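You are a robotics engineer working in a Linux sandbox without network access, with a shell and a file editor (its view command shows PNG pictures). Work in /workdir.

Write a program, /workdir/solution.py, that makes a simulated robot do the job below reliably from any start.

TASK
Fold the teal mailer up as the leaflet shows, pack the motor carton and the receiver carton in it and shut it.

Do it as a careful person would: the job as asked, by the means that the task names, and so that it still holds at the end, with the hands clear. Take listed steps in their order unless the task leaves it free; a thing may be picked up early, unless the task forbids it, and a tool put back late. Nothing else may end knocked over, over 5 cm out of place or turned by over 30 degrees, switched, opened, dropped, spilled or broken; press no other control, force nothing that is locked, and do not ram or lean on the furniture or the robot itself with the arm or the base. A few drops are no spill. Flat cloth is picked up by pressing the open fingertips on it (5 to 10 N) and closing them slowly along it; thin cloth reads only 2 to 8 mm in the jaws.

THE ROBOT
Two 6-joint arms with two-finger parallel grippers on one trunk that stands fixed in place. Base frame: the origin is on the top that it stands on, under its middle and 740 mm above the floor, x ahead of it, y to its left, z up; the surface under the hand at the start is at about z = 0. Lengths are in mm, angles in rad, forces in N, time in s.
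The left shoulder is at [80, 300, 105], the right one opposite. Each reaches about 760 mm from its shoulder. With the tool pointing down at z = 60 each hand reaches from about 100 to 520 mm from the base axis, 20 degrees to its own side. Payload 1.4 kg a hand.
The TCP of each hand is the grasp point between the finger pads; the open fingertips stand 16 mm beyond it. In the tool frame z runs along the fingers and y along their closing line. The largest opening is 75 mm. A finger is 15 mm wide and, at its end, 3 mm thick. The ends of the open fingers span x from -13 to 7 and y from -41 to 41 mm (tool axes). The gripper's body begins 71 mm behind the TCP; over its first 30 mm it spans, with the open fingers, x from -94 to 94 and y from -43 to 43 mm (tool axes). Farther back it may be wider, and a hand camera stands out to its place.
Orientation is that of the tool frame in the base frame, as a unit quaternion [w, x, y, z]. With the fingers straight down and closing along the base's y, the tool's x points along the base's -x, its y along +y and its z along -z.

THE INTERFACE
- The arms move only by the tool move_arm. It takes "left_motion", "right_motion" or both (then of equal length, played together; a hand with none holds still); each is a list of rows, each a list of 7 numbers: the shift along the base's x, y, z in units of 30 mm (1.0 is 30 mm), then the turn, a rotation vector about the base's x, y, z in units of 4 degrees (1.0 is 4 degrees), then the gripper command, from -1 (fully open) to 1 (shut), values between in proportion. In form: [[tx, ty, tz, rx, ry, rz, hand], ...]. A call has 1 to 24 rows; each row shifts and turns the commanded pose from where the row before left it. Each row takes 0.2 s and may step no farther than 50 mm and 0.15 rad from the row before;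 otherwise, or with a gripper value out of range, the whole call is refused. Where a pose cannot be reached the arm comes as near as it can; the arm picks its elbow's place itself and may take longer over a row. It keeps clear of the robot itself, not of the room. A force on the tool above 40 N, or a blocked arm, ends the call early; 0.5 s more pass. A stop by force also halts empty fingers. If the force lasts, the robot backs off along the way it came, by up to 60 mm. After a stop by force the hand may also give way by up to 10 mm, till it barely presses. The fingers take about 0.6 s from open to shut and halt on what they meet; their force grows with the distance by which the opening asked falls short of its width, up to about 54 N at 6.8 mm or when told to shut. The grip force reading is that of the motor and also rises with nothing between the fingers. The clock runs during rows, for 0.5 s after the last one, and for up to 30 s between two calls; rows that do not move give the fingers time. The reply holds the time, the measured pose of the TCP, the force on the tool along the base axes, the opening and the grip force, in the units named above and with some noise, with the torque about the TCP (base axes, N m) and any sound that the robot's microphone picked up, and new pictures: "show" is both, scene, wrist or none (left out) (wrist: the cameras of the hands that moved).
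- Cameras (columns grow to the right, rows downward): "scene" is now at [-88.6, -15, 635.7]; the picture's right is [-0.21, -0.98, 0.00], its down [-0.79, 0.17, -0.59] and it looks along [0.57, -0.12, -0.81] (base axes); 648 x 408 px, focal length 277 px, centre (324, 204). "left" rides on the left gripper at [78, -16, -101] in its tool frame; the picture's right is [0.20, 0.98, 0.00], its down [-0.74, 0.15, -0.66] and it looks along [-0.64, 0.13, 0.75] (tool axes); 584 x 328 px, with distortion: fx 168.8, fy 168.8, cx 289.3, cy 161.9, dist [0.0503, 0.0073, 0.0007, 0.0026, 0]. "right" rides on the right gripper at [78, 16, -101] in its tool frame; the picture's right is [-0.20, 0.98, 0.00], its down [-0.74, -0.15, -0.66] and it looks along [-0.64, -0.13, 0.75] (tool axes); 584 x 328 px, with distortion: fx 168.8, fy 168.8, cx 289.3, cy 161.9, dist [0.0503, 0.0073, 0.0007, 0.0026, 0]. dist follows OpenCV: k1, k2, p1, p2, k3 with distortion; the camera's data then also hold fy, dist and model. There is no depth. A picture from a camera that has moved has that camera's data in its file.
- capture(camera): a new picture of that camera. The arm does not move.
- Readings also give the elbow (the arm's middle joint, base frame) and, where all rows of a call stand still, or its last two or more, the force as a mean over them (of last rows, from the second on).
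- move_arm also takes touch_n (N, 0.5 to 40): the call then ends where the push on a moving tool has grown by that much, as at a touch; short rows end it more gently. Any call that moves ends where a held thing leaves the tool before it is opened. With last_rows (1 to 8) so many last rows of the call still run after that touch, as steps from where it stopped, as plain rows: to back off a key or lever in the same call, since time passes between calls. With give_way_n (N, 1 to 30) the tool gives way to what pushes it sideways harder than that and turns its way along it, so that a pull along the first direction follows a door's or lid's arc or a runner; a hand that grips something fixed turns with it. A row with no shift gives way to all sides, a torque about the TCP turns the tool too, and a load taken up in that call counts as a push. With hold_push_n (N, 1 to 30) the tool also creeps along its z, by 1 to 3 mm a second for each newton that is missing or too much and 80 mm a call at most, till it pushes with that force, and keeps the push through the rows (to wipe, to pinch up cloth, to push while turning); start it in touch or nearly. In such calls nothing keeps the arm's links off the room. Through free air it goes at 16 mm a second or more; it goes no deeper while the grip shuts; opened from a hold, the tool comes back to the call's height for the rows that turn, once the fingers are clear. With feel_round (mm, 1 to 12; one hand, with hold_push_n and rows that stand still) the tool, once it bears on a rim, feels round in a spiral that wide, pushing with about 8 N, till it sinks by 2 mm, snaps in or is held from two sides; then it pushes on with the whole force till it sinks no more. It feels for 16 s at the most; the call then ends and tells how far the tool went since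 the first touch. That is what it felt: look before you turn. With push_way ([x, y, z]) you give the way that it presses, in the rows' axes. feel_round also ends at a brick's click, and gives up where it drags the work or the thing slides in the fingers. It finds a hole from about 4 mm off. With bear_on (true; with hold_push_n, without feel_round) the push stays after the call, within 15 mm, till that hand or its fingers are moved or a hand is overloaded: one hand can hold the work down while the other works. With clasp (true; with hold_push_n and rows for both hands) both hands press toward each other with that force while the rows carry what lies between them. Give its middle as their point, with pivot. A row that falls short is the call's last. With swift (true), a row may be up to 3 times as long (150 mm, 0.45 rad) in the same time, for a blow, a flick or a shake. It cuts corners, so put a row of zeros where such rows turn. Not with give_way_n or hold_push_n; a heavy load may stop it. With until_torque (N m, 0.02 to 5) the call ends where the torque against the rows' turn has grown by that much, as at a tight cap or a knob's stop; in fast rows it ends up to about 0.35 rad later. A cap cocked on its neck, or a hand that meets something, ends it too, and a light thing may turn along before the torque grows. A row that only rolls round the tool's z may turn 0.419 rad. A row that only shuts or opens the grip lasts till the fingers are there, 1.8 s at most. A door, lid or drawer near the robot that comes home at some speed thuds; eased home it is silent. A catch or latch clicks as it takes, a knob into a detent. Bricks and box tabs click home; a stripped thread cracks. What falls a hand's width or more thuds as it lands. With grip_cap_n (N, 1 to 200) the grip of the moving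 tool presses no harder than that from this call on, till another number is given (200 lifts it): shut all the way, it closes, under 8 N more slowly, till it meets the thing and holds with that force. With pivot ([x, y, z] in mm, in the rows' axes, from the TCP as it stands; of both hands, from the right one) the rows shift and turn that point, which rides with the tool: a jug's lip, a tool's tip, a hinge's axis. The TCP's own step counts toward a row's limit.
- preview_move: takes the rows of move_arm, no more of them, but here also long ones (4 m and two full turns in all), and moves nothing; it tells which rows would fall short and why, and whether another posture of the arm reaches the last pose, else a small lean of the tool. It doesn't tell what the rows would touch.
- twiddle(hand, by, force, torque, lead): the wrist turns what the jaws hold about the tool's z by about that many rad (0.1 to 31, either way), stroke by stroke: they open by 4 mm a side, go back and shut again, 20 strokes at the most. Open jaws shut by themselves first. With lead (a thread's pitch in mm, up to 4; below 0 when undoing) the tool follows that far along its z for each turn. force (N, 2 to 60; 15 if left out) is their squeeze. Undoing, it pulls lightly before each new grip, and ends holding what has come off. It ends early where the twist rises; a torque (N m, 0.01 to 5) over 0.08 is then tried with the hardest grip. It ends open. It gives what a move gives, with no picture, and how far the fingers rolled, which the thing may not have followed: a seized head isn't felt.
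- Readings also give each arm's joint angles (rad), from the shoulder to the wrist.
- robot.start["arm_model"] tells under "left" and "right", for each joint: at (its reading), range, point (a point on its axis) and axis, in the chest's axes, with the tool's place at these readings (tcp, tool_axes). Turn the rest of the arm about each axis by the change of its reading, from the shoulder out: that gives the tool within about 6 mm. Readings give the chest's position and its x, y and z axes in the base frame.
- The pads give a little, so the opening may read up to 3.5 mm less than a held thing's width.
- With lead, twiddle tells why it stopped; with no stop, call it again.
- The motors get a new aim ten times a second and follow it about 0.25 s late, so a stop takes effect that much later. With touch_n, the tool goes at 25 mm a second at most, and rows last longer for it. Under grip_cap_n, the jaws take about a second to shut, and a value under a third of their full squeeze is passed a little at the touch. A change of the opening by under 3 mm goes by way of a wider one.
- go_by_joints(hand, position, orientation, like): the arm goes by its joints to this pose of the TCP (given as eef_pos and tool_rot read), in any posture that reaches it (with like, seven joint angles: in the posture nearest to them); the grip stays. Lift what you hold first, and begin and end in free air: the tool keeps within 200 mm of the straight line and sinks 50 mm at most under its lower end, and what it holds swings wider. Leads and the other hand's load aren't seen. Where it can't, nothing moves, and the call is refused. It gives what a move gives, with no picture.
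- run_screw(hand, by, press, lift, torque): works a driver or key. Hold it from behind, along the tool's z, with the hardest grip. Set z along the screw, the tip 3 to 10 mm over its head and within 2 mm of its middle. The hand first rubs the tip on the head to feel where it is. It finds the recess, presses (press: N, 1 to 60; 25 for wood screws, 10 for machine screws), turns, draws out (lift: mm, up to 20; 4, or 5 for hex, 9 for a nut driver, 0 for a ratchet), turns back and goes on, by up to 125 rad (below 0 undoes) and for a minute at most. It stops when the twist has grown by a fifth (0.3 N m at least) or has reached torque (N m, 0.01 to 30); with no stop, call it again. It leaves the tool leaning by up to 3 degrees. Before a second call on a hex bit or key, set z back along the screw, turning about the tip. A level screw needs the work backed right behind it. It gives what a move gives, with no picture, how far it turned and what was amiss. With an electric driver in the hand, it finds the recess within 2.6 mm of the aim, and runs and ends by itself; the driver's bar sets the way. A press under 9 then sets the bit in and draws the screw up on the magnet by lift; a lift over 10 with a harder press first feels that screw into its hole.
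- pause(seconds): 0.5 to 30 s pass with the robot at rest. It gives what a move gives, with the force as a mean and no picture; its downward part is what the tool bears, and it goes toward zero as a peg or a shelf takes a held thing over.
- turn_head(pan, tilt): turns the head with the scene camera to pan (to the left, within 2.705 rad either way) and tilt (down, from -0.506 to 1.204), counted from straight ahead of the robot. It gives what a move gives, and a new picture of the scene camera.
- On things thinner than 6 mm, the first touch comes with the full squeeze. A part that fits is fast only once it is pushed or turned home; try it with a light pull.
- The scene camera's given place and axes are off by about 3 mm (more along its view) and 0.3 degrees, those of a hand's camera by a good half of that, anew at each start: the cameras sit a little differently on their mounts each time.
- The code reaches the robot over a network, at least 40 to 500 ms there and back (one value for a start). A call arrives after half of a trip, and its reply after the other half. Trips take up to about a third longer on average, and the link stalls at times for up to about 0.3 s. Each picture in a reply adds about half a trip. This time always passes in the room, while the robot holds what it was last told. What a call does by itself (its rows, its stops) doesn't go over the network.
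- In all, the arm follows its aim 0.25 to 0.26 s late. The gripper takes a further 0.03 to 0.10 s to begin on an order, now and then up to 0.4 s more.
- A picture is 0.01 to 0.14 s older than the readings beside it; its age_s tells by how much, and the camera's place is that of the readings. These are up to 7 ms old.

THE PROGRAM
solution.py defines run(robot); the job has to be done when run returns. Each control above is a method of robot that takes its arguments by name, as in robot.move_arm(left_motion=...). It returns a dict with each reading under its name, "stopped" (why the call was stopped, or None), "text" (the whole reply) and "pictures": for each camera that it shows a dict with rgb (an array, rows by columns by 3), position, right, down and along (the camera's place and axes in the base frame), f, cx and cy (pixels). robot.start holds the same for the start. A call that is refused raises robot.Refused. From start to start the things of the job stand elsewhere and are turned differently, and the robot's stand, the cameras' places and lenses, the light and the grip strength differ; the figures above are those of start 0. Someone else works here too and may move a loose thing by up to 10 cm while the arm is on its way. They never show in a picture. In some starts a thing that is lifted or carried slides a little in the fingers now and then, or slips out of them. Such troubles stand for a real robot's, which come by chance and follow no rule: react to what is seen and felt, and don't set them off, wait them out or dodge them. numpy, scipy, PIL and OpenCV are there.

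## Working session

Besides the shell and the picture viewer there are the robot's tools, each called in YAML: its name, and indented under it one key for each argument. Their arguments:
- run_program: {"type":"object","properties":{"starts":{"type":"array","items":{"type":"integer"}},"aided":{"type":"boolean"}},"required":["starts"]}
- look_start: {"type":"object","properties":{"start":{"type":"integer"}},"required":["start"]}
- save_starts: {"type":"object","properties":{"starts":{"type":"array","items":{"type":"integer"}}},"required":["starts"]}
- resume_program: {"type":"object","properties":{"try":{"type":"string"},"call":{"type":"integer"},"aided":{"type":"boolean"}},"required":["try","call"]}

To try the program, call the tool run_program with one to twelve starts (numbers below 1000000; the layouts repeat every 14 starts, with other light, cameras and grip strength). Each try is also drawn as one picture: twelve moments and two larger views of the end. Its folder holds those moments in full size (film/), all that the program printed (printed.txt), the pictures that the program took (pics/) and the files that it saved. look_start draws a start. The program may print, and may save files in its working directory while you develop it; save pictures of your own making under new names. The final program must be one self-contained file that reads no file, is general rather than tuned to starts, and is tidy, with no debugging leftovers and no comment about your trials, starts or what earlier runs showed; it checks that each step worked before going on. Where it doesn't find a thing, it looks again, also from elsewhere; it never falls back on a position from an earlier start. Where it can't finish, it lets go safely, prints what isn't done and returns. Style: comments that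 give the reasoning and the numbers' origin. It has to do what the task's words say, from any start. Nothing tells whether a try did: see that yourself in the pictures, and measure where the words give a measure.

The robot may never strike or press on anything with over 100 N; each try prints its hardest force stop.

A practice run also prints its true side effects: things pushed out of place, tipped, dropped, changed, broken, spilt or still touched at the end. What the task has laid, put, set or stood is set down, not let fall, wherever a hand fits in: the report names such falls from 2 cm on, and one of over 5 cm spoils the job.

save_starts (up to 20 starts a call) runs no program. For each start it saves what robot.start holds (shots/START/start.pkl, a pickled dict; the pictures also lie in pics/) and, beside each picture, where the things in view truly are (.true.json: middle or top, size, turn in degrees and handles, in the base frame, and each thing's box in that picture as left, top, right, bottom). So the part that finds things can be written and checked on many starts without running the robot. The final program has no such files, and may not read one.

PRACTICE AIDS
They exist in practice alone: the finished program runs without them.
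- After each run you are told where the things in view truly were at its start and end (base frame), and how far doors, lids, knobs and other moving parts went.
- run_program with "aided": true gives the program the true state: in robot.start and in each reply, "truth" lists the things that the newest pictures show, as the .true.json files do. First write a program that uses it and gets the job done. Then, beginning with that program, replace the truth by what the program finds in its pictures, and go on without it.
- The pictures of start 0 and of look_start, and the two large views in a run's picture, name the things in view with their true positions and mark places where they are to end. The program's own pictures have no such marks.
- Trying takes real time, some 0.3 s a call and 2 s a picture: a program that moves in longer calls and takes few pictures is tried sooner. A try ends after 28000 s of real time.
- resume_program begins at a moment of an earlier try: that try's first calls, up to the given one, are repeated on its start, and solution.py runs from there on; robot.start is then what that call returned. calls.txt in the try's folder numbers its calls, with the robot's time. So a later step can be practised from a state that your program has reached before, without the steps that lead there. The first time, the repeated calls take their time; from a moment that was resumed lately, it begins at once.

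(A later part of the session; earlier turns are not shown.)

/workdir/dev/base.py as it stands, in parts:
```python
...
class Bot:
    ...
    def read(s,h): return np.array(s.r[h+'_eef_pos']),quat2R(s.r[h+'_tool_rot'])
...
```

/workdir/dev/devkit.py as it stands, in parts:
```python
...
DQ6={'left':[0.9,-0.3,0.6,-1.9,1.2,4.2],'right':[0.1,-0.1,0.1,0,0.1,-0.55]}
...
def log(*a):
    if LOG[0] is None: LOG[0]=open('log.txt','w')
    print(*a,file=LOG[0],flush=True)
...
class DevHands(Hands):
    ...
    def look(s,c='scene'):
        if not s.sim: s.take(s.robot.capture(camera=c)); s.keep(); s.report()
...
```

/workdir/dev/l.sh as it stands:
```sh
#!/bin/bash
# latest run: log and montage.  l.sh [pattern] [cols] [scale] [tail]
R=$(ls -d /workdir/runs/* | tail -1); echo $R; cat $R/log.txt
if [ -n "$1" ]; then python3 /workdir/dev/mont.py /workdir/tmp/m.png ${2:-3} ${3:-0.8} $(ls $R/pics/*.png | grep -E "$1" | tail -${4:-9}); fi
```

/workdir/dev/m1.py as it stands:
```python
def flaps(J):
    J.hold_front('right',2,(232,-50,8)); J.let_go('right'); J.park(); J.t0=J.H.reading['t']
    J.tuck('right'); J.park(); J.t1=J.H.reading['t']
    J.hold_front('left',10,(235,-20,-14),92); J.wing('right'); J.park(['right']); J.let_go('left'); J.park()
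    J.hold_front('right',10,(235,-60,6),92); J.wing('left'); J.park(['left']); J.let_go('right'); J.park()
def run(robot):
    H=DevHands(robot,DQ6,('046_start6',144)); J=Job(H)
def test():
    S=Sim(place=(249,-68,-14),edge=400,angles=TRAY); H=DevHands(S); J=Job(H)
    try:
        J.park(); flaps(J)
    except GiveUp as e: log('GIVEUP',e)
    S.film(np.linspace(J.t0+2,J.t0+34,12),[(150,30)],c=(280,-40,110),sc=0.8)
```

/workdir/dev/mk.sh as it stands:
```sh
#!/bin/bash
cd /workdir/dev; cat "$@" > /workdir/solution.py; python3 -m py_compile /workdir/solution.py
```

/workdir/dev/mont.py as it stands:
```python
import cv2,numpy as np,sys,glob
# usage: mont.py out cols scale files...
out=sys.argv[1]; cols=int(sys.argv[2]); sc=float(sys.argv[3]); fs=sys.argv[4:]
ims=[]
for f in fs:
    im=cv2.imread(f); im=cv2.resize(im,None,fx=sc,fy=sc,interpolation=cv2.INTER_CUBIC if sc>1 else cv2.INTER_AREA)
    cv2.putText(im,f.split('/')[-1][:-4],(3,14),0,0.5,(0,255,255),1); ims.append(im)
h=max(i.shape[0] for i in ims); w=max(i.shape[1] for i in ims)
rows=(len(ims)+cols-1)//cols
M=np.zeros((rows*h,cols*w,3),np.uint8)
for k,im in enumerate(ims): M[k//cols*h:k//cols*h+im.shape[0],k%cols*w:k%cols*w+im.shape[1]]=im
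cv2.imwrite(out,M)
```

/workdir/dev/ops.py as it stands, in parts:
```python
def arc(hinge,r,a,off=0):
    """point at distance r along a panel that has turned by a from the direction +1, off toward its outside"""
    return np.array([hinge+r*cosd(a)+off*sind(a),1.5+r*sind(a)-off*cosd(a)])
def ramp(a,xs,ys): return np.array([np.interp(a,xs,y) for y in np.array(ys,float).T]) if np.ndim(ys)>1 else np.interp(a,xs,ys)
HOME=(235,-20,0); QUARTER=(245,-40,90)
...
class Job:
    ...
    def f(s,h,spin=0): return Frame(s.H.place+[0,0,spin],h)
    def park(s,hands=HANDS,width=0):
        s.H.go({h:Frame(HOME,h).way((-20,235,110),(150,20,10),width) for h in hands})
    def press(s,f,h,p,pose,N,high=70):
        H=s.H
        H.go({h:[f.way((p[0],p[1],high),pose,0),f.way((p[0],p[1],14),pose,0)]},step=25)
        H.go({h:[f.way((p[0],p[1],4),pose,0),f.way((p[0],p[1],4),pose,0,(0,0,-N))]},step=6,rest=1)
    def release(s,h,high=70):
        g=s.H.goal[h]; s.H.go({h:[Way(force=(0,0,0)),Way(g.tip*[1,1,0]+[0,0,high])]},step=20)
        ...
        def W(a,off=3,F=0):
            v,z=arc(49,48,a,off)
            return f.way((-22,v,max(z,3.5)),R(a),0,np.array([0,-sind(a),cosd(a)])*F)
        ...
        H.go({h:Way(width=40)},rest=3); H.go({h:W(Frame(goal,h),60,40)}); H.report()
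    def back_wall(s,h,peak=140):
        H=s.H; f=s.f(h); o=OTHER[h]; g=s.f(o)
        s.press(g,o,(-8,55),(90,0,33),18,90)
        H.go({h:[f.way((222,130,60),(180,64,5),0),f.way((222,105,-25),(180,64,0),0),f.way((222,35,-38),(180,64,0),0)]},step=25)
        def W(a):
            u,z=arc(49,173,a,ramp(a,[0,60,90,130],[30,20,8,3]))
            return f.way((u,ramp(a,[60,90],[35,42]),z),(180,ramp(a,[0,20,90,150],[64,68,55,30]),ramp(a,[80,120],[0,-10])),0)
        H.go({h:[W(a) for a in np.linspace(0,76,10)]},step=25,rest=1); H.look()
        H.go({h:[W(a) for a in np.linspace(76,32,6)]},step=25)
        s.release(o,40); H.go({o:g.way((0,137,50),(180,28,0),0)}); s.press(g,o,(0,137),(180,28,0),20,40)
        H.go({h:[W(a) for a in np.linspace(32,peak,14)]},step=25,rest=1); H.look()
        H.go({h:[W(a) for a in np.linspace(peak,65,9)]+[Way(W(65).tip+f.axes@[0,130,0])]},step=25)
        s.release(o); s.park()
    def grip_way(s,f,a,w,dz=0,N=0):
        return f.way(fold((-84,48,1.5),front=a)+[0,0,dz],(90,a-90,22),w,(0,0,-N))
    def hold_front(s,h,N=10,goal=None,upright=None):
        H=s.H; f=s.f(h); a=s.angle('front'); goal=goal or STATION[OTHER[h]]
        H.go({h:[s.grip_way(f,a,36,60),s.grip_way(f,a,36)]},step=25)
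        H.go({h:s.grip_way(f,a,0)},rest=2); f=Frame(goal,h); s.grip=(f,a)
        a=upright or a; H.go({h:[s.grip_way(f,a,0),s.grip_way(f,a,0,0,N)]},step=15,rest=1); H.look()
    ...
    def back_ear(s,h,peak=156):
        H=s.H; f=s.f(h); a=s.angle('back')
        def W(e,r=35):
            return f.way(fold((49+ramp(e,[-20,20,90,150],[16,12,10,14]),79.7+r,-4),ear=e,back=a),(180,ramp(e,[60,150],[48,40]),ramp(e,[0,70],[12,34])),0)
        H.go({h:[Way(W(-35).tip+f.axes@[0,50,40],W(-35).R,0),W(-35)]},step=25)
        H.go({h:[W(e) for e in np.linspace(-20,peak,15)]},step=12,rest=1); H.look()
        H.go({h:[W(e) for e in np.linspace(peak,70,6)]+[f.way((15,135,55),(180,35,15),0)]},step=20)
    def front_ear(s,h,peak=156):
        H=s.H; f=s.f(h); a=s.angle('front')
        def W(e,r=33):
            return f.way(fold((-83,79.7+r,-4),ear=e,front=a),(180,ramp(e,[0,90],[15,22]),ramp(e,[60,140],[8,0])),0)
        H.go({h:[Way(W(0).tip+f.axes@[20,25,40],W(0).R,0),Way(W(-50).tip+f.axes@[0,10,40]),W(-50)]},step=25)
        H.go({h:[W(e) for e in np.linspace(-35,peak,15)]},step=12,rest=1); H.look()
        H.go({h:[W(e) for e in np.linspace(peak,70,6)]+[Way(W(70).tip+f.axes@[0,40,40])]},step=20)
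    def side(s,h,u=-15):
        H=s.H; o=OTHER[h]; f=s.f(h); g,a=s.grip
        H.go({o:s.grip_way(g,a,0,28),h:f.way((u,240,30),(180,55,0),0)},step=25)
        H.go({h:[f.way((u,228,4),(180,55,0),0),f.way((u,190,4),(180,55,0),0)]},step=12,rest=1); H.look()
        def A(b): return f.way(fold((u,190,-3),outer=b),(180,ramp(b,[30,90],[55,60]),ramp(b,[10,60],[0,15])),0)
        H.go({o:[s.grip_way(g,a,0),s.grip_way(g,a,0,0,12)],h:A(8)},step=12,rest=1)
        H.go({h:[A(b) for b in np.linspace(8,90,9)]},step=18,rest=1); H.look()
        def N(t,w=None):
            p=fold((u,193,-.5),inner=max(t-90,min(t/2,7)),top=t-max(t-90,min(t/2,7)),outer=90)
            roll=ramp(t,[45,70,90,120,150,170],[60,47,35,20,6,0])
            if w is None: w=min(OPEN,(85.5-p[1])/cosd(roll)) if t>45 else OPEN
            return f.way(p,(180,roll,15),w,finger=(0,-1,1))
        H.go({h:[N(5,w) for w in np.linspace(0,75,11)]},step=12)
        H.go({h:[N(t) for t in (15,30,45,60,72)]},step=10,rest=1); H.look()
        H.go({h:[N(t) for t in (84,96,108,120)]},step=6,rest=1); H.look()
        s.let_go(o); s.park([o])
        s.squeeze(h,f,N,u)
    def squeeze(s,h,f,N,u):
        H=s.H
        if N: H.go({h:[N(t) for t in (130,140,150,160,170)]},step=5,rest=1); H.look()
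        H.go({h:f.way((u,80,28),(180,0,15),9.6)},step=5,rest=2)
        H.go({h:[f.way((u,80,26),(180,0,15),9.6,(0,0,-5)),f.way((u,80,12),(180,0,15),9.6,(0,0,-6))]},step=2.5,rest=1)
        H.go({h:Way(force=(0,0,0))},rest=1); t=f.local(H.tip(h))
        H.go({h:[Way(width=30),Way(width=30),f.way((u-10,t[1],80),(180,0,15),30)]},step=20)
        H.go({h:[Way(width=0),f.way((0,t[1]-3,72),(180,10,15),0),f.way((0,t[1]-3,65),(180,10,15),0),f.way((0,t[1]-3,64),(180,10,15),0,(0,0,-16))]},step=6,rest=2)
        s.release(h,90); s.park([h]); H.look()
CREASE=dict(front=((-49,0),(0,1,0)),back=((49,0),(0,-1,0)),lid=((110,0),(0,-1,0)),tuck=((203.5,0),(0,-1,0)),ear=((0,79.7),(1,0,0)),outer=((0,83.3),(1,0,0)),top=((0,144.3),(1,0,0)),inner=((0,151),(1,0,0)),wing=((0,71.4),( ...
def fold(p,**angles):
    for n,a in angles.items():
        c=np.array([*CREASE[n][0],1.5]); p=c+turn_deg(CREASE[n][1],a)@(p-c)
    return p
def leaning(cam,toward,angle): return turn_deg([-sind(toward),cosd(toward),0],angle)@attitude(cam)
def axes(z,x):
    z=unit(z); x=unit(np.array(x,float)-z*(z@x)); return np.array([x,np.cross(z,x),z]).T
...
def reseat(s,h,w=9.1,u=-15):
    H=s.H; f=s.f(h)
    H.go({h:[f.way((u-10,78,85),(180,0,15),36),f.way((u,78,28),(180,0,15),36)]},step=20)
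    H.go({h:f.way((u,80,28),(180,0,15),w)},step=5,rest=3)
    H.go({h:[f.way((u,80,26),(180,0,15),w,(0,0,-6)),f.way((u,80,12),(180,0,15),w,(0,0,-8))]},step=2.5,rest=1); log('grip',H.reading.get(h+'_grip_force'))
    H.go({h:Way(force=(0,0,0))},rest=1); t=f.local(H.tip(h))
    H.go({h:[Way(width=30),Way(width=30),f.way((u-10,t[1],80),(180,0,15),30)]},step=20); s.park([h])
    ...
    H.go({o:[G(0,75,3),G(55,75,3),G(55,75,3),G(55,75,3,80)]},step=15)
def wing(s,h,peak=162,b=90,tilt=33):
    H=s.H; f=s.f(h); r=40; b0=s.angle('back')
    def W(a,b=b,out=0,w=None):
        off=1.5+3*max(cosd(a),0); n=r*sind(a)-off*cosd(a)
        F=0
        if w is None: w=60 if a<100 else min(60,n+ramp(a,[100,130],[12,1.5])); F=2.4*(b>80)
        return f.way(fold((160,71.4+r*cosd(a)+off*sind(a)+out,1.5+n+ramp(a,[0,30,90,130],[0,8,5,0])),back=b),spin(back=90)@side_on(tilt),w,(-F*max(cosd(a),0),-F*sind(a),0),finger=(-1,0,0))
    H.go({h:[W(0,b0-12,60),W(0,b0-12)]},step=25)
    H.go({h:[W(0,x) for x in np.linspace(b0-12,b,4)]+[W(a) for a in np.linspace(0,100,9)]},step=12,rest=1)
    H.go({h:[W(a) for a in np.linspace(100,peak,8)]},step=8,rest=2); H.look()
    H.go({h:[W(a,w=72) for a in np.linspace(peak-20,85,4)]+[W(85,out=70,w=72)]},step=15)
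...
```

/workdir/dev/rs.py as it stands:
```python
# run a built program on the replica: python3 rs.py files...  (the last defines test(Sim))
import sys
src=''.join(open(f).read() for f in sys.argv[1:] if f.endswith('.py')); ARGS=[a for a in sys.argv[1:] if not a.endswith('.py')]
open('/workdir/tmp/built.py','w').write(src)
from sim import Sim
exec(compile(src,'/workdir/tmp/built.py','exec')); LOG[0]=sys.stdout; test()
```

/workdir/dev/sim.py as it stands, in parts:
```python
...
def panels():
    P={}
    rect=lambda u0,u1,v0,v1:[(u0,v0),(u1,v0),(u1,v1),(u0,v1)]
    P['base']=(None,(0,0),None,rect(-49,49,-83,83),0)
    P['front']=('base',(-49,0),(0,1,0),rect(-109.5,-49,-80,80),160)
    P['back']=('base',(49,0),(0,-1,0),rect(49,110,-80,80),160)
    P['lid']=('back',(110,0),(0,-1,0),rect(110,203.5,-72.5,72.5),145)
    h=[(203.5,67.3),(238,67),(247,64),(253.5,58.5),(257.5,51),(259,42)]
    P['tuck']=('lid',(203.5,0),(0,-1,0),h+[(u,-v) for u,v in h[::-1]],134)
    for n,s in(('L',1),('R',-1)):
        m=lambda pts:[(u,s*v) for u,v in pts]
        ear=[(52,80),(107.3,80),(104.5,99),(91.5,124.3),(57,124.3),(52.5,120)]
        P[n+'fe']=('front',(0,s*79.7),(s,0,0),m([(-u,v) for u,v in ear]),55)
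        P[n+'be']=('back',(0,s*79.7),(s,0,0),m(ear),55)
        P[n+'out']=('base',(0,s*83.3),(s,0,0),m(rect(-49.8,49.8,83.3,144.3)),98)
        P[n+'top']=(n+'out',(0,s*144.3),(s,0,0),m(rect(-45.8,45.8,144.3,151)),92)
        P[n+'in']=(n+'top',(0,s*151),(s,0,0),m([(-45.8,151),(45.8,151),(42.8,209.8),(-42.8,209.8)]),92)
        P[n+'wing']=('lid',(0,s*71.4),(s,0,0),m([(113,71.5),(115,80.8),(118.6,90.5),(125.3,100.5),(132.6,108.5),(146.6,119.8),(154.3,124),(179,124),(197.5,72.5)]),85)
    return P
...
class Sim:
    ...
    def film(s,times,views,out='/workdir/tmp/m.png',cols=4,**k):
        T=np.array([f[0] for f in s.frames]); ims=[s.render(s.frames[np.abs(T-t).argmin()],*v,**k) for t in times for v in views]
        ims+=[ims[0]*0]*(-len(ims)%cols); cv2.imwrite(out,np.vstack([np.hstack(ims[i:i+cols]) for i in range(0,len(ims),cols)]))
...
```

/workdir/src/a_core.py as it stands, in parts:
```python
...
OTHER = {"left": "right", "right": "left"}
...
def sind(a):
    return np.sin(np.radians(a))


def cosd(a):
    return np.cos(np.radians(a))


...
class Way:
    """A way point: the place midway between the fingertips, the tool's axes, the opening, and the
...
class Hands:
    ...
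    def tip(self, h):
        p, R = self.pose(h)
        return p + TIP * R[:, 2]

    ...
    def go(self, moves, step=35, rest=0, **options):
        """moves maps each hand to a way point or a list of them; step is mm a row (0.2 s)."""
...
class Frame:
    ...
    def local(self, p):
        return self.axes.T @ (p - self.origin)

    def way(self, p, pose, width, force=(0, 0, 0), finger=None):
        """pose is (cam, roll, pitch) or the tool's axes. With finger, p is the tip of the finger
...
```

```bash
cd /workdir/dev; sed -i 's/def wing(s,h,peak=162,b=90,tilt=33)/def wing(s,h,peak=165,b=90,tilt=24)/; s/fold((160,71.4+r\*cosd/fold((154,71.4+r*cosd/' ops.py
python3 - <<'EOF'
s=open('/workdir/dev/m1.py').read()
s=s.replace("""('046_start6',144)); J=Job(H)
""","""('046_start6',144)); J=Job(H)
    try:
        J.reseat('left'); flaps(J); H.look()
    except GiveUp as e: log('GIVEUP',e)
""").replace("(235,-20,-14),92","(235,-10,-18),92")
open('/workdir/dev/m1.py','w').write(s)
EOF
python3 rs.py ../src/a_core.py devkit.py ops.py m1.py | sed -n '14,200p' | grep -A1 -E "UNR|ELB|^#(19|2[0-2]|3[0-2]) "; ./mk.sh ../src/a_core.py devkit.py ops.py m1.py
```

```text
#19 t43.4 r [149.7 110.5  78.9] err [-0.7 -0.7  0.1] F [-0.1  1.   0.6] w 60.0
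     [237.8  -9.7 -17.4] tilt 0  | l_pad/front:60
#20 t48.1 r [ 45.3  64.5 106. ] err [ 6.4  0.7 -0.5] F [-1.4 -2.5  0.3] w 51.6
     [233.5  -8.8 -20. ] tilt 0 back=87 lid=2 tuck=99 Rwing=105 | l_pad/front:60 r_f1/Rwing:2 l_rail/tuck:1 r_pad/Rwing:3
#21 t50.4 r [ 49.5  46.9 105.5] err [ 6.1  4.2 -1. ] F [-0.6 -6.3 -2.6] w 13.8
     [240.4  -1.  -16.5] tilt 1 lid=3 tuck=97 Rwing=158 | l_rail/tuck:2 l_pad/front:60 r_pad/Rwing:4 r_pad/lid:8 r_f2/tuck:9 r_f2/lid:3
#22 t52.9 r [ 40.7 156.4 106.3] err [ 0.2  0.1 -0.2] F [ 0.1 -0.4 -0.2] w 72.0
     [239.9  -0.3 -17.1] tilt 0 back=62 lid=-0 Rwing=90 | l_pad/front:60 r_pad/Rwing:4 r_pad/lid:2 r_f2/lid:1 r_f1/lid:0 r_f0/lid:0
--
#30 t73.7 l [ 45.1  66.2 106.9] err [6.5 0.6 0.4] F [-1.3 -2.6  0.1] w 51.6
     [230.2 -64.4   8.3] tilt 0 back=86 lid=2 tuck=99 Lwing=102 | r_pad/front:60 l_f1/Lwing:2 r_rail/tuck:1 l_pad/Lwing:3
#31 t76.0 l [ 49.8  49.6 104.6] err [ 7.2  6.1 -1.9] F [-0.5 -6.  -2.3] w 13.7
     [235.8 -72.1   4.8] tilt 0 lid=4 tuck=97 Lwing=158 | l_pad/Lwing:4 r_rail/tuck:2 r_pad/front:60 l_pad/lid:7 l_f2/tuck:4 l_f2/lid:1
#32 t78.5 l [ 39.9 156.3 106.6] err [0.3 0.2 0.1] F [ 0.  -0.4 -0.3] w 72.0
     [235.1 -71.9   5.6] tilt 0 back=62 lid=-0 Lwing=90 | l_pad/lid:1 r_pad/front:60 l_f2/lid:1 l_pad/Lwing:4 l_f1/lid:1 l_f0/lid:0
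```

resume_program:
  try: "046_start6"
  call: 144
  aided: true

```text
start 6: the program ran to its end; ended at 439 s after 34 calls; force stops 0; side effects: spares box front is still touched; picture: runs/047_start6/film.png
truly, at the start (base frame, mm): teal mailer middle [261.0, -83.0, 2.0], turned 99.0 degrees; motor carton middle [277.0, -357.0, 10.0], turned -53.0 degrees; teal mailer inside top [257.0, -84.0, 3.0], turned 99.0 degrees; receiver carton middle [250.0, 218.0, 9.0], turned -4.0 degrees; teal mailer left inner wall middle [288.0, -262.0, 2.0], turned to -0.0 degrees (shut 90.0, open 0.0); teal mailer left front ear middle [353.0, -171.0, 2.0], turned to -0.0 degrees (shut 90.0, open 0.0); teal mailer left wall top middle [283.0, -229.0, 2.0], turned to -0.0 degrees (shut 90.0, open 0.0); teal mailer left outer wall middle [278.0, -196.0, 2.0], turned to -0.0 degrees (shut 90.0, open 0.0); teal mailer left back ear middle [199.0, -195.0, 2.0], turned to 0.0 degrees (shut 90.0, open 0.0); teal mailer front wall middle [339.0, -71.0, 2.0], turned to 0.0 degrees (shut 90.0, open 0.0); teal mailer right inner wall middle [233.0, 96.0, 2.0], turned to -0.0 degrees (shut 90.0, open 0.0); teal mailer right front ear middle [322.0, 29.0, 2.0], turned to -0.0 degrees (shut 90.0, open 0.0); teal mailer right wall top middle [238.0, 63.0, 2.0], turned to -0.0 degrees (shut 90.0, open 0.0); teal mailer left lid wing middle [120.0, -200.0, 2.0], turned to 0.0 degrees (shut 90.0, open 0.0); teal mailer back wall middle [182.0, -95.0, 2.0], turned to -0.0 degrees (shut 90.0, open 0.0); teal mailer right outer wall middle [243.0, 30.0, 2.0], turned to -0.0 degrees (shut 90.0, open 0.0)
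truly, at the end (base frame, mm): teal mailer middle [232.0, -10.0, 2.0], turned -108.0 degrees; motor carton middle [277.0, -357.0, 10.0], turned -53.0 degrees; teal mailer inside top [236.0, -12.0, 3.0], turned -108.0 degrees; receiver carton middle [274.0, 252.0, 9.0], turned -7.0 degrees; teal mailer left front ear middle [231.0, 74.0, 30.0], turned to 89.4 degrees (shut 90.0, open 0.0); teal mailer left wall top middle [257.0, 66.0, 63.0], turned to 81.7 degrees (shut 90.0, open 0.0); teal mailer left inner wall middle [256.0, 62.0, 34.0], turned to 97.6 degrees (shut 90.0, open 0.0); teal mailer left outer wall middle [258.0, 69.0, 32.0], turned to 89.6 degrees (shut 90.0, open 0.0); teal mailer front wall middle [186.0, 5.0, 32.0], turned to 91.3 degrees (shut 90.0, open 0.0); teal mailer right lid wing middle [273.0, -121.0, 106.0], turned to 20.2 degrees (shut 90.0, open 0.0); teal mailer left back ear middle [295.0, 53.0, 37.0], turned to 89.8 degrees (shut 90.0, open 0.0); teal mailer right wall top middle [208.0, -87.0, 63.0], turned to 84.2 degrees (shut 90.0, open 0.0); teal mailer right back ear middle [246.0, -99.0, 37.0], turned to 89.8 degrees (shut 90.0, open 0.0); teal mailer back wall middle [290.0, -29.0, 30.0], turned to 67.4 degrees (shut 90.0, open 0.0); teal mailer right outer wall middle [207.0, -90.0, 32.0], turned to 89.5 degrees (shut 90.0, open 0.0); teal mailer right inner wall middle [209.0, -83.0, 34.0], turned to 95.1 degrees (shut 90.0, open 0.0)
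truly, parts that move: teal mailer left inner wall turns from 90 (shut) to 0 (open) degrees: -0 at the start, -0 to 110.3 on the way, 97.6 at the end; teal mailer left front ear turns from 90 (shut) to 0 (open) degrees: -0 at the start, -0 to 92.9 on the way, 89.4 at the end; teal mailer left wall top turns from 90 (shut) to 0 (open) degrees: -0 at the start, -0 to 87.5 on the way, 81.7 at the end; teal mailer left outer wall turns from 90 (shut) to 0 (open) degrees: -0 at the start, -0 to 90.7 on the way, 89.6 at the end; teal mailer left back ear turns from 90 (shut) to 0 (open) degrees: 0 at the start, 0 to 90.8 on the way, 89.8 at the end; teal mailer front wall turns from 90 (shut) to 0 (open) degrees: 0 at the start, 0 to 91.3 on the way, 91.3 at the end; teal mailer right inner wall turns from 90 (shut) to 0 (open) degrees: -0 at the start, -0 to 109.9 on the way, 95.1 at the end; teal mailer right front ear turns from 90 (shut) to 0 (open) degrees: -0 at the start, -0 to 89.5 on the way, 89.4 at the end
```

```bash
cd /workdir/dev; ./l.sh scene 3 0.8 9
```

```text
/workdir/runs/047_start6
#145 t354.1 l [-19.  76.  28.] err [-4. -2. -0.] F [ 0.6  0.3 -0.2] w 36.0
     [249. -68. -14.] tilt 0 back=64 front=82 Lbe=89 Lfe=89 Lin=108 Lout=90 Ltop=70 Rbe=89 Rout=90 Rtop=84 
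  TEXT ['stopped in row 4 (left hand): the held thing left the tool; the commanded pose is now the measured one']
#147 t358.1 l [-18.1  78.3  28. ] err [-1.1 -1.2 -0. ] F [ 0.2  0.3 -0. ] w 9.2
     [251. -68. -14.] tilt 0 Lin=110 
  TEXT ['heard: click']
#148 t360.9 l [-18.2  79.2  12.9] err [-1.1 -1.3  0.9] F [ 0.   0.4 -8.6] w 9.2
     [251. -69. -14.] tilt 0 Lin=98 Ltop=82 
grip 6.4
#149 t362.5 l [-17.8  79.   13.4] err [-0.7 -1.5  1.4] F [ 0.2  0.3 -0.8] w 9.2
     [251. -69. -14.] tilt 0  
#150 t364.9 l [-27.8  79.4  79.3] err [-0.6  0.5 -0.7] F [ 0.1 -0.   0.2] w 30.3
#151 t367.1 l [-104.   265.8  110. ] err [-0.3 -1.  -0. ] F [0.4 0.9 1.6] w 0.0
     [251. -69. -14.] tilt 0 Rfe=89 Rin=95 
#152 t370.5 r [-57.   46.5  36.9] err [-3.4 -1.5  0.7] F [ 0.9 -0.6 -2. ] w 36.0
     [251. -69. -14.] tilt 0  
#153 t372.4 r [-53.8  46.6  36.4] err [-2.3 -1.9  0.2] F [ 0.6 -0.2 -1.3] w 2.4
     [249. -68. -14.] tilt 0  
#154 t374.6 r [-53.4  47.4  36.2] err [-1.7  0.3 -0. ] F [ 0.5 -0.3 -2.9] w 2.4
     [231. -52.   7.] tilt 0  
#156 t377.7 r [-56.   47.6  96.5] err [-1.4  0.7  0.3] F [ 0.4 -0.2 -0.8] w 35.4
     [233. -51.   8.] tilt 0  
#157 t380.9 l [ 20.1 265.2 111.2] err [ 0.9 -0.7  1.2] F [ 0.2  0.  -0.2] w 0.0
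#157 t380.9 r [-47.2 200.5 108.9] err [-0.9  1.  -1.1] F [ 0.  -0.3  0. ] w 0.0
#158 t384.6 l [93.2 64.2 94.7] err [-0.7  1.2  0.4] F [-0.2 -0.8 -0.7] w 54.7
#159 t386.6 l [95.  64.7 91.2] err [-1.  1. -3.] F [-0.1 -0.2 -0.5] w 2.4
     [231. -52.   8.] tilt 0  
#160 t388.7 l [ 64.5  66.2 111.7] err [ 3.3 -2.2  7.6] F [ 0.9 -3.5 -3.3] w 2.4
     [222. -57.   7.] tilt 8 back=66 Lwing=2 lid=22 
#161 t393.2 r [108.4   2.5 207.5] err [ 0.2 -1.2  1.5] F [0.1 0.1 0.1] w 60.5
     [222. -57.   7.] tilt 7  
#162 t397.0 r [ 96.1   3.9 149.2] err [20.6 -6.8  9.9] F [-2.  -0.4 -4.8] w 51.3
     [185. -44.  -2.] tilt 1 Lwing=8 lid=29 tuck=22 
     [185. -44.  -2.] tilt 1  
#164 t400.8 r [ 98.6   6.6 109.4] err [ 4.4  0.7 -0.8] F [-0.6 -0.2 -0.8] w 11.2
     [186. -47.  -1.] tilt 1 lid=27 tuck=10 
     [186. -47.  -1.] tilt 1  
#166 t406.1 r [ 83.5 134.7 179. ] err [ 0.6 -0.7 -0.5] F [0.1 0.6 2.1] w 71.7
     [193. -52.   1.] tilt 3 Lwing=5 lid=25 
#167 t409.7 l [ 91.1 139.4 132.9] err [-0.3  2.3 -0.4] F [ 0.  -2.2 -1. ] w 55.4
     [217. -51.   6.] tilt 0 Lwing=1 lid=12 
#168 t413.1 l [ 25.9 265.8 110.3] err [0.  1.  0.3] F [-0.5 -0.9 -2.4] w 0.0
#168 t413.1 r [-23.4 203.3 108.3] err [-0.1  0.6 -1.7] F [0.  0.1 1.1] w 0.0
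     [217. -51.   6.] tilt 0  
  ELBOW left 346 2.13
#169 t416.7 l [-53.3  49.3  36.5] err [0.4 1.3 0.3] F [-0.1 -0.3 -0.5] w 36.0
#170 t418.5 l [-51.3  49.2  36.5] err [0.4 1.4 0.3] F [-0.1 -0.3 -0.5] w 2.4
     [215. -51.   6.] tilt 1  
#171 t421.3 l [-45.6  52.2  35.4] err [ 2.7 -0.3 -1.1] F [-0.7  0.2 -8.1] w 2.4
     [233. -15. -19.] tilt 0 front=90 
     [233. -15. -19.] tilt 0  
#173 t425.6 r [145.4 111.5  85. ] err [2.  0.1 0.4] F [ 0.1 -1.1 -0.8] w 59.5
#174 t430.4 r [ 44.2  74.9 102.8] err [15.8  3.5 -3.7] F [-2.6 -4.4 -0.3] w 51.7
     [235. -11. -17.] tilt 1 lid=24 Rwing=25 
#175 t433.4 r [ 60.3  40.3 110.5] err [16.2  0.9  4. ] F [-2.8 -2.  -0.6] w 13.9
     [233. -10. -17.] tilt 1 lid=29 Rwing=20 tuck=8 
     [233. -10. -17.] tilt 1  
#177 t437.6 r [ 40.3 151.  105.3] err [ 0.3 -0.8 -1.2] F [-0.2  4.1  3.2] w 72.1
     [232. -10. -18.] tilt 0  
  TEXT ["right hand out of reach, approached as far as the arm can: row 2 (row 2: the arm would meet the robot's body; short by 6.0 mm and 0.087 rad)"]
GIVEUP a pose was out of reach
```

View /workdir/tmp/m.png

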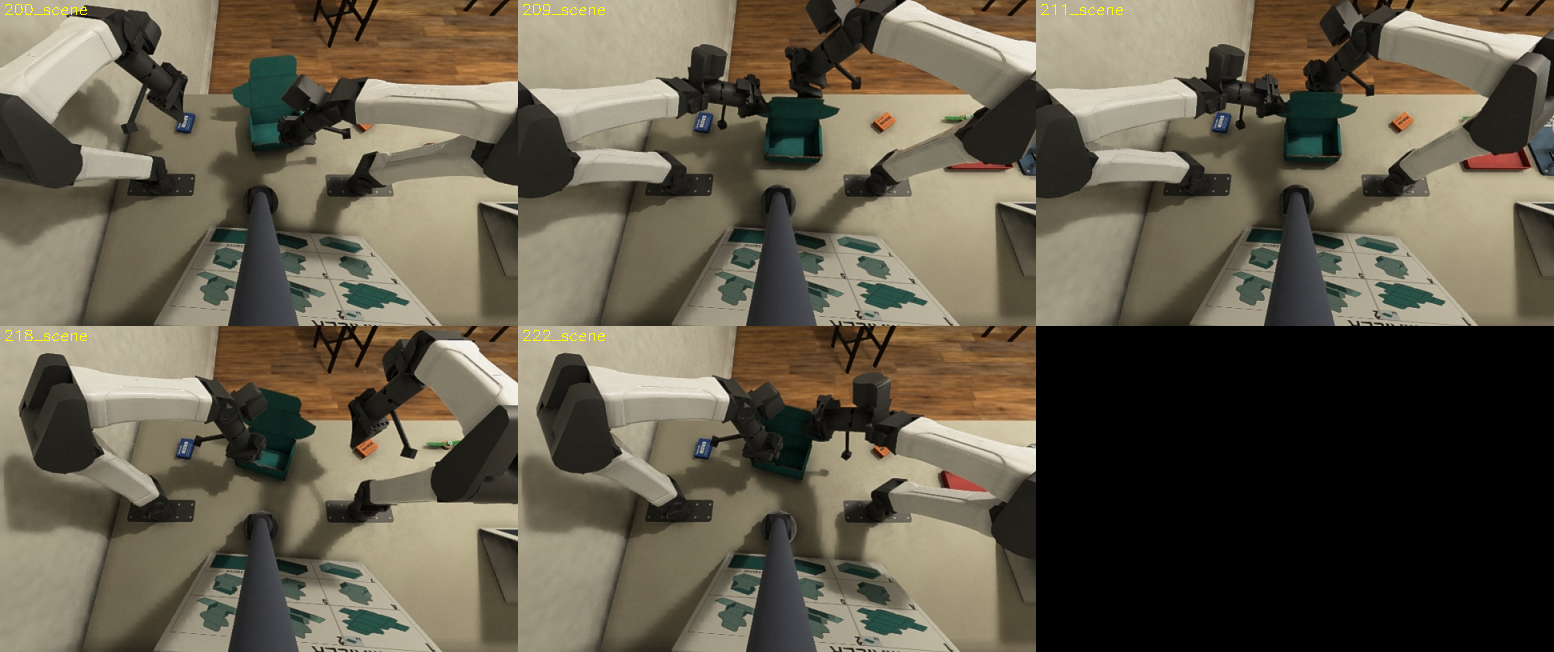

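```bash
cd /workdir/dev; sed -i 's/ear=\[(52,80),(107.3,80),(104.5,99)/ear=[(52,80),(107.3,80),(106.5,100.5)/' sim.py; python3 - <<'EOF'
s=open('ops.py').read()
a=s.index("        def W(a):\n            u,z=arc(49,173"); b=s.index("    def grip_way")
s=s[:a]+'''        def W(a):
            u,z=arc(49,173,a,ramp(a,[0,60,90,130],[30,20,8,3]))
            return f.way((u,ramp(a,[60,90],[35,42]),z),(180,ramp(a,[0,20,90,150],[64,68,55,30]),ramp(a,[80,120],[0,-10])),0)
        def P(a,F=0,off=3):
            u,z=arc(49,50,a,off); return f.way((u,35,z),(180,35,-5),0,(-F*sind(a),0,F*cosd(a)))
        H.go({h:[W(a) for a in np.linspace(0,76,10)]},step=25,rest=1); H.look()
        H.go({h:[W(a) for a in np.linspace(76,32,6)]},step=25)
        s.release(o,40); H.go({o:g.way((0,137,50),(180,28,0),0)}); s.press(g,o,(0,137),(180,28,0),20,40)
        H.go({h:[W(a) for a in np.linspace(32,130,13)]},step=25,rest=1); H.look()
        H.go({h:[P(130,2,6),P(140,4)]},step=15,rest=1)
        H.go({h:[P(150,5),P(peak,9)]},step=6,rest=1); H.look()
        H.go({h:[P(a) for a in np.linspace(150,85,6)]+[P(85,0,15),Way(P(85,0,15).tip+f.axes@[20,130,20])]},step=20)
        s.release(o); s.park()
'''+s[b:]
s=s.replace("def back_wall(s,h,peak=140)","def back_wall(s,h,peak=158)")
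s=s.replace("def side(s,h,u=-15)","def side(s,h,u=-10,pitch=26)").replace("ramp(b,[10,60],[0,15])","ramp(b,[10,60],[0,pitch])").replace("return f.way(p,(180,roll,15),w,finger=(0,-1,1))","return f.way(p,(180,roll,pitch),w,finger=(0,-1,1))")
a=s.index("        s.squeeze(h,f,N,u)"); b=s.index("CREASE=dict")
s=s[:a]+'''        H.go({h:[N(t) for t in (130,140,150,160,170)]},step=5,rest=1); H.look()
        s.seat(h,f,u,pitch)
    def seat(s,h,f,u,pitch):
        H=s.H; P=(180,0,pitch); u=u+4
        for w in(9.1,8.5,9.5):
            H.go({h:f.way((u,80,28),P,w)},step=5,rest=2); t=H.reading.get('text','')
            H.go({h:[f.way((u,80,26),P,w,(0,0,-6)),f.way((u,80,12),P,w,(0,0,-8))]},step=2.5,rest=1); t+=H.reading.get('text',''); log('grip',H.reading.get(h+'_grip_force'))
            H.go({h:Way(force=(0,0,0))},rest=1); v=f.local(H.tip(h))[1]
            if 'click' in t or H.sim: break
            H.go({h:[Way(width=15),f.way((u,80,28),P,15)]},step=8)
        H.go({h:[Way(width=30),Way(width=30),f.way((u-10,v,80),P,30)]},step=20)
        H.go({h:[Way(width=0),f.way((-5,v-3,72),(180,10,pitch),0),f.way((-5,v-3,65),(180,10,pitch),0),f.way((-5,v-3,64),(180,10,pitch),0,(0,0,-16))]},step=6,rest=2)
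        s.release(h,90); s.park([h]); H.look()
'''+s[b:]
open('ops.py','w').write(s)
EOF
cat > m2.py <<'EOF'
def walls(J):
    J.back_wall('right'); J.t0=J.H.reading['t']
    for h in('right','left'):
        J.hold_front(OTHER[h]); J.back_ear(h); J.front_ear(h); J.side(h)
def run(robot):
    H=DevHands(robot,DQ6,('032_start6',43)); J=Job(H)
    try: walls(J)
    except GiveUp as e: log('GIVEUP',e)
def test():
    S=Sim(place=HOME,edge=400,angles=dict(front=84)); H=DevHands(S); J=Job(H)
    try:
        J.park(); walls(J)
    except GiveUp as e: log('GIVEUP',e)
    S.film(np.linspace(J.t0+2,J.t0+54,12),[(150,30)],c=(280,-40,110),sc=0.8)
EOF
grep -n "back_wall\|back_ear\|hold_front" ../runs/035*/solution.py ../runs/036*/solution.py | tail -6 | cut -c1-220; python3 rs.py ../src/a_core.py devkit.py ops.py m2.py | cut -c1-200 | head -90
```

```text
../runs/036_start6/solution.py:441:    def hold_front(s,h,N=10):
../runs/036_start6/solution.py:450:    def back_ear(s,h,peak=156):
../runs/036_start6/solution.py:492:        J.hold_front('right'); J.back_ear('left'); J.front_ear('left'); J.let_go('right'); J.park(); H.look()
../runs/036_start6/solution.py:493:        J.hold_front('left'); J.back_ear('right'); J.front_ear('right'); H.look()
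../runs/036_start6/solution.py:499:    J.hold_front('right'); J.back_ear('left'); J.front_ear('left'); J.let_go('right'); J.park(); H.look()
../runs/036_start6/solution.py:500:    J.hold_front('left'); J.back_ear('right'); J.front_ear('right'); H.look(); J.side('right'); J.hold_front('right'); J.side('left')
#1 t1.8 l [-23.2 235.4 111.2] err [-3.2  0.4  1.2] F [ 0.4 -0.3 -0.6] w 0
#1 t1.8 r [-22.8 235.  111.2] err [-2.8  0.   1.2] F [ 0.3 -0.3 -1. ] w 0
     [235. -20.  -0.] tilt 0 front=84 | 
#2 t4.9 l [-10.1  56.8  10.9] err [-2.1  1.8 -3.1] F [-0.   0.7  1.9] w 0
     [235. -20.  -0.] tilt 0  | 
#3 t6.8 l [-8.9 55.3  4.8] err [-0.8  0.3  0.8] F [  0.2  -0.3 -18.3] w 0
     [235. -20.   0.] tilt 0  | l_pad/base:21
#4 t10.7 r [219.   31.5 -38.8] err [-3.  -3.4 -0.8] F [0.4 1.5 0.7] w 0
     [235.  -20.1  -0. ] tilt 0  | l_pad/base:22
#5 t15.0 r [106.6  39.3 166.4] err [2.7 0.6 0.3] F [-0.6 -0.   0.1] w 0
     [235.1 -20.1   0. ] tilt 0 back=67 lid=12 tuck=4 | l_pad/base:22 r_f2/tuck:2
#6 t17.5 r [208.6  35.6  69.1] err [-0.   0.6 -3.1] F [ 0.1 -0.2  0.2] w 0
     [235.1 -20.1   0. ] tilt 0 back=33 lid=-0 tuck=0 | l_pad/base:22 r_f2/tuck:1
#7 t19.2 l [-6.7 52.8 43.8] err [ 1.3 -2.4  3.8] F [ 0.  -0.3 -1.1] w 0
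     [235.1 -20.1   0. ] tilt 0  | l_pad/base:22 r_f2/tuck:0
#8 t22.3 l [ -0.  137.6  49.8] err [-0.   0.5 -0.2] F [-0.1 -0.3 -0.4] w 0
     [235.1 -20.1   0. ] tilt 0  | r_f2/tuck:0
#9 t23.2 l [ -1.2 137.8  12.8] err [-1.2  0.7 -1.2] F [ 0. -0. -0.] w 0
     [235.1 -20.1   0. ] tilt 0  | r_f2/tuck:0
#10 t25.1 l [ -1.  137.9   3.7] err [-1.   0.8 -0.3] F [ -0.1  -0.4 -20.7] w 0
     [235.1 -20.2   0. ] tilt 0  | r_f2/tuck:0 l_pad/Lout:21
#12 t30.9 r [-53.8  42.5 134.9] err [ 4.1  0.2 -1. ] F [-0.9 -0.4  0. ] w 0
     [233.4 -20.3  -0.6] tilt 2 back=124 lid=10 Lout=2 Ltop=2 | l_pad/Lout:22 r_f2/tuck:1 r_f1/tuck:1 r_f0/tuck:1 r_pad/tuck:1
#13 t33.4 r [ 5.5 32.2 45.1] err [-9.1 -2.4  9.1] F [-1.4 -1.3 -6.8] w 0
     [233.4 -20.3  -0.6] tilt 0 back=139 lid=2 Lbe=-6 Lout=-0 Rbe=-6 | l_pad/Lout:22 r_pad/tuck:2 r_pad/lid:7
#14 t34.7 r [-0.2 31.8 36. ] err [-5.9 -2.8 13. ] F [ -3.   -3.2 -14.5] w 0
     [233.3 -20.3  -0.6] tilt 0 back=149 Lbe=-19 Rbe=-19 | l_pad/Lout:22 r_pad/lid:15
#15 t38.2 r [ 92.6 165.5  69.9] err [ 0.9  1.7 -0.1] F [-0.4 -1.1 -1.3] w 0
     [233.3 -20.2  -0.6] tilt 0 back=84 lid=-0 Lbe=-0 Rbe=-0 | l_pad/Lout:22 r_pad/lid:15 r_pad/back:6
#16 t40.3 l [  1.7 136.   72.9] err [ 1.4 -1.3  2.9] F [-0.3 -1.  -2.7] w 0
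     [233.3 -20.3  -0.6] tilt 0 Ltop=-0 | l_pad/Lout:22
#17 t41.6 l [-20.3 235.1 111. ] err [0.5 0.1 1. ] F [-0.2 -0.3 -1.2] w 0
#17 t41.6 r [-17.3 234.8 111.3] err [-1.4 -0.1  1.3] F [ 0.  -0.3 -1.3] w 0
     [233.3 -20.3  -0.6] tilt 0  | 
#18 t44.5 l [-54.4  49.7  33.6] err [-1.7  1.7 -2.7] F [-0.1  0.3  1.4] w 36.0
#19 t45.4 l [-52.5  49.1  33.8] err [-0.5  0.9 -2.5] F [-0.3  0.4  1.5] w 2.5
     [232.4 -20.6  -0.7] tilt 0  | l_pad/front:60
#20 t46.9 l [-52.4  49.1  33.7] err [-0.5  1.6 -2.6] F [-0.2  0.5 -8.4] w 2.5
     [250.9  -5.1   7.6] tilt 0  | l_pad/front:60
#21 t49.4 r [ 72.8 104.1  12.7] err [-2.5 -1.2 -1.9] F [0.  1.1 1.1] w 0
     [250.9  -5.    7.6] tilt 0  | l_pad/front:60
#22 t52.9 r [19.7 72.  13.8] err [ 3.8 10.  -3.8] F [ 0.5 -3.2 -1.6] w 0
     [258.2   5.8  14.2] tilt 0 back=93 Rbe=113 Rwing=-2 | l_pad/front:61 r_f1/Rbe:1 r_f0/Rbe:2 r_pad/Rbe:2 r_rail/Rwing:2 r_f3/Rwing:1 r_f4/Rwing:1
#23 t55.2 r [  6.6 141.8  56.2] err [1.9 0.  1.2] F [-0.1 -0.2 -0.5] w 0
     [253.5   1.7  10.4] tilt 0 back=85 Rbe=63 Rwing=-0 | l_pad/front:60 r_rail/Rwing:0 r_f3/Rwing:1 r_f4/Rwing:1 r_pad/Rbe:2
#24 t57.3 r [-82.6  98.   30.2] err [-1.9  1.1 -2.3] F [0.1 0.4 1.5] w 0
     [253.4   1.7  10.2] tilt 0  | l_pad/front:60
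#25 t60.8 r [-33.9  63.4  34.6] err [ 0.9 10.9 -2.6] F [-0.6 -3.1 -1.1] w 0
     [254.    2.7  10.6] tilt 0 Rfe=146 | l_pad/front:60 r_f0/Rfe:2 r_pad/Rfe:3
#26 t62.9 r [-21.4 137.1  79.7] err [1.3 0.3 1.5] F [-0.1 -0.5 -1.3] w 0
     [253.4   2.3  10.1] tilt 0 back=83 Rfe=85 | l_pad/front:60 r_pad/Rfe:2 r_rail/Rwing:0
#27 t64.4 l [-50.9  49.9  65.6] err [2.8 1.8 1.3] F [-0.1 -0.7 -1.1] w 2.5
#27 t64.4 r [ -4.6 235.4  27.8] err [-0.5  1.5 -2.2] F [-0.4 -1.6 -1.1] w 0
     [253.6  -4.    8.9] tilt 13 front=71 | l_pad/front:60
#28 t66.3 r [ -7.8 189.8   3.1] err [-0.3  0.7 -0.9] F [ 0.1 -0.1  0.2] w 0
     [252.4   1.1   9.7] tilt 11 front=73 Rout=2 | l_pad/front:60 r_f1/Rin:1
#29 t68.0 l [-52.1  49.5  31.5] err [ 1.6  5.9 -4.8] F [-0.5  0.3 -9.8] w 2.5
#29 t68.0 r [ -7.  189.6  11.3] err [ 0.9  1.2 -0.6] F [-0.  -0.4  0. ] w 0
     [253.4   1.1   9.6] tilt 0 front=84 Rout=9 Rtop=5 Rin=5 | l_pad/front:60 r_f1/Rin:1
#30 t71.9 r [ -6.2  88.9 105. ] err [ 1.3  2.3 -3.2] F [-0.1 -1.   0.5] w 0
     [252.7   0.8   9.1] tilt 0 back=76 Rfe=88 Rbe=87 Rout=84 Rtop=7 | l_pad/front:60 r_f1/Rin:1 r_pad/Rin:1
#31 t74.4 r [-5.9 97.9 83.5] err [ 1.4 -1.   4.8] F [ 0.4 -0.9 -1.6] w 75.0
     [252.7   0.9   9.1] tilt 0 back=79 Rout=86 Rtop=9 Rin=8 | l_pad/front:60 r_pad/Rin:2
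#32 t76.5 r [-5.2 61.9 63.5] err [ 5.9 -0.6  7.8] F [ 0.9 -2.9 -3.1] w 68.3
     [254.2   3.4  10.3] tilt 0 Rfe=90 Rbe=90 Rout=91 Rtop=51 Rin=13 | l_pad/front:60 r_pad/Rin:2 r_pad/Rout:7
#33 t78.6 r [-4.7 62.  42.7] err [ 6.4 -1.4  7.9] F [ 0.8 -1.9 -4. ] w 49.4
     [254.1   3.5  10.3] tilt 0 Rtop=85 Rin=25 | l_pad/front:60 r_pad/Rin:3 r_pad/Rout:6
#34 t80.5 l [-49.9  41.8  99. ] err [ 4.5 -0.1  2.7] F [-0.4 -0.5 -1.3] w 36.0
     [254.1   3.6  10.3] tilt 0 back=81 | l_pad/front:60 r_pad/Rin:2 r_pad/Rout:2
#35 t82.6 l [ -0.4 215.4 109.7] err [ 0.4  0.5 -0.3] F [-0.1 -0.2 -0.5] w 0
     [254.1   3.7  10.3] tilt 0 Rtop=87 | r_pad/Rin:2 r_pad/Rout:2
#36 t84.7 r [-4.2 76.  31.6] err [ 6.7 -9.4 10.1] F [ 1.   0.3 -4.5] w 18.4
     [253.   11.3  10. ] tilt 0 back=83 Rtop=93 Rin=71 | r_pad/Rin:4 r_pad/Rout:7
#37 t85.8 r [-4.7 80.3 30.5] err [ 1.8 -2.   2.5] F [ 0.2  0.1 -1.1] w 9.4
     [253.1   4.6  10.4] tilt 0 Rtop=90 Rin=90 | r_pad/Rin:4 r_pad/Rout:3 click R:1
#38 t87.9 r [-9.  80.2  6.5] err [-2.9  0.3 -5.5] F [-0.8  0.6 -4.4] w 9.4
     [253.    2.2  10.5] tilt 0  | r_pad/Rin:4 r_pad/Rout:4
grip None
#39 t88.8 r [-9.  80.2  6.5] err [-3.   0.3 -5.5] F [-0.7  0.6  3.6] w 9.4
     [253.    2.1  10.5] tilt 0  | r_pad/Rin:3 r_pad/Rout:2
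#40 t90.3 r [-14.9  79.   82.7] err [ 1.1 -1.2  2.7] F [ 0.3 -0.  -1.3] w 30.0
#41 t93.0 r [-5.1 77.2 65.3] err [-0.1 -0.   1.3] F [  0.4  -0.3 -17. ] w 0
     [253.    2.1  10.5] tilt 0  | r_pad/Rtop:18
#42 t94.5 r [-4.1 76.6 92.6] err [ 0.9 -1.   2.6] F [ 0.4 -0.2 -1.3] w 0
     [252.9   2.5  10.4] tilt 0  | r_pad/Rtop:18
#43 t96.0 r [-83.9 246.9 109.6] err [ 0.   0.6 -0.4] F [-0.  -0.2 -0.6] w 0
#44 t99.3 r [-54.4  49.2  33.7] err [-1.9  1.2 -2.6] F [-0.1  0.3  1.6] w 36.0
#45 t100.2 r [-52.2  48.8  34. ] err [-0.2  0.5 -2.3] F [-0.5  0.4  1.8] w 2.5
     [252.3   2.8  10.5] tilt 0  | r_pad/front:60
#46 t102.1 r [-51.9  48.9  33.8] err [-2.5  2.7 -2.5] F [ 0.2  0.3 -8.8] w 2.5
```

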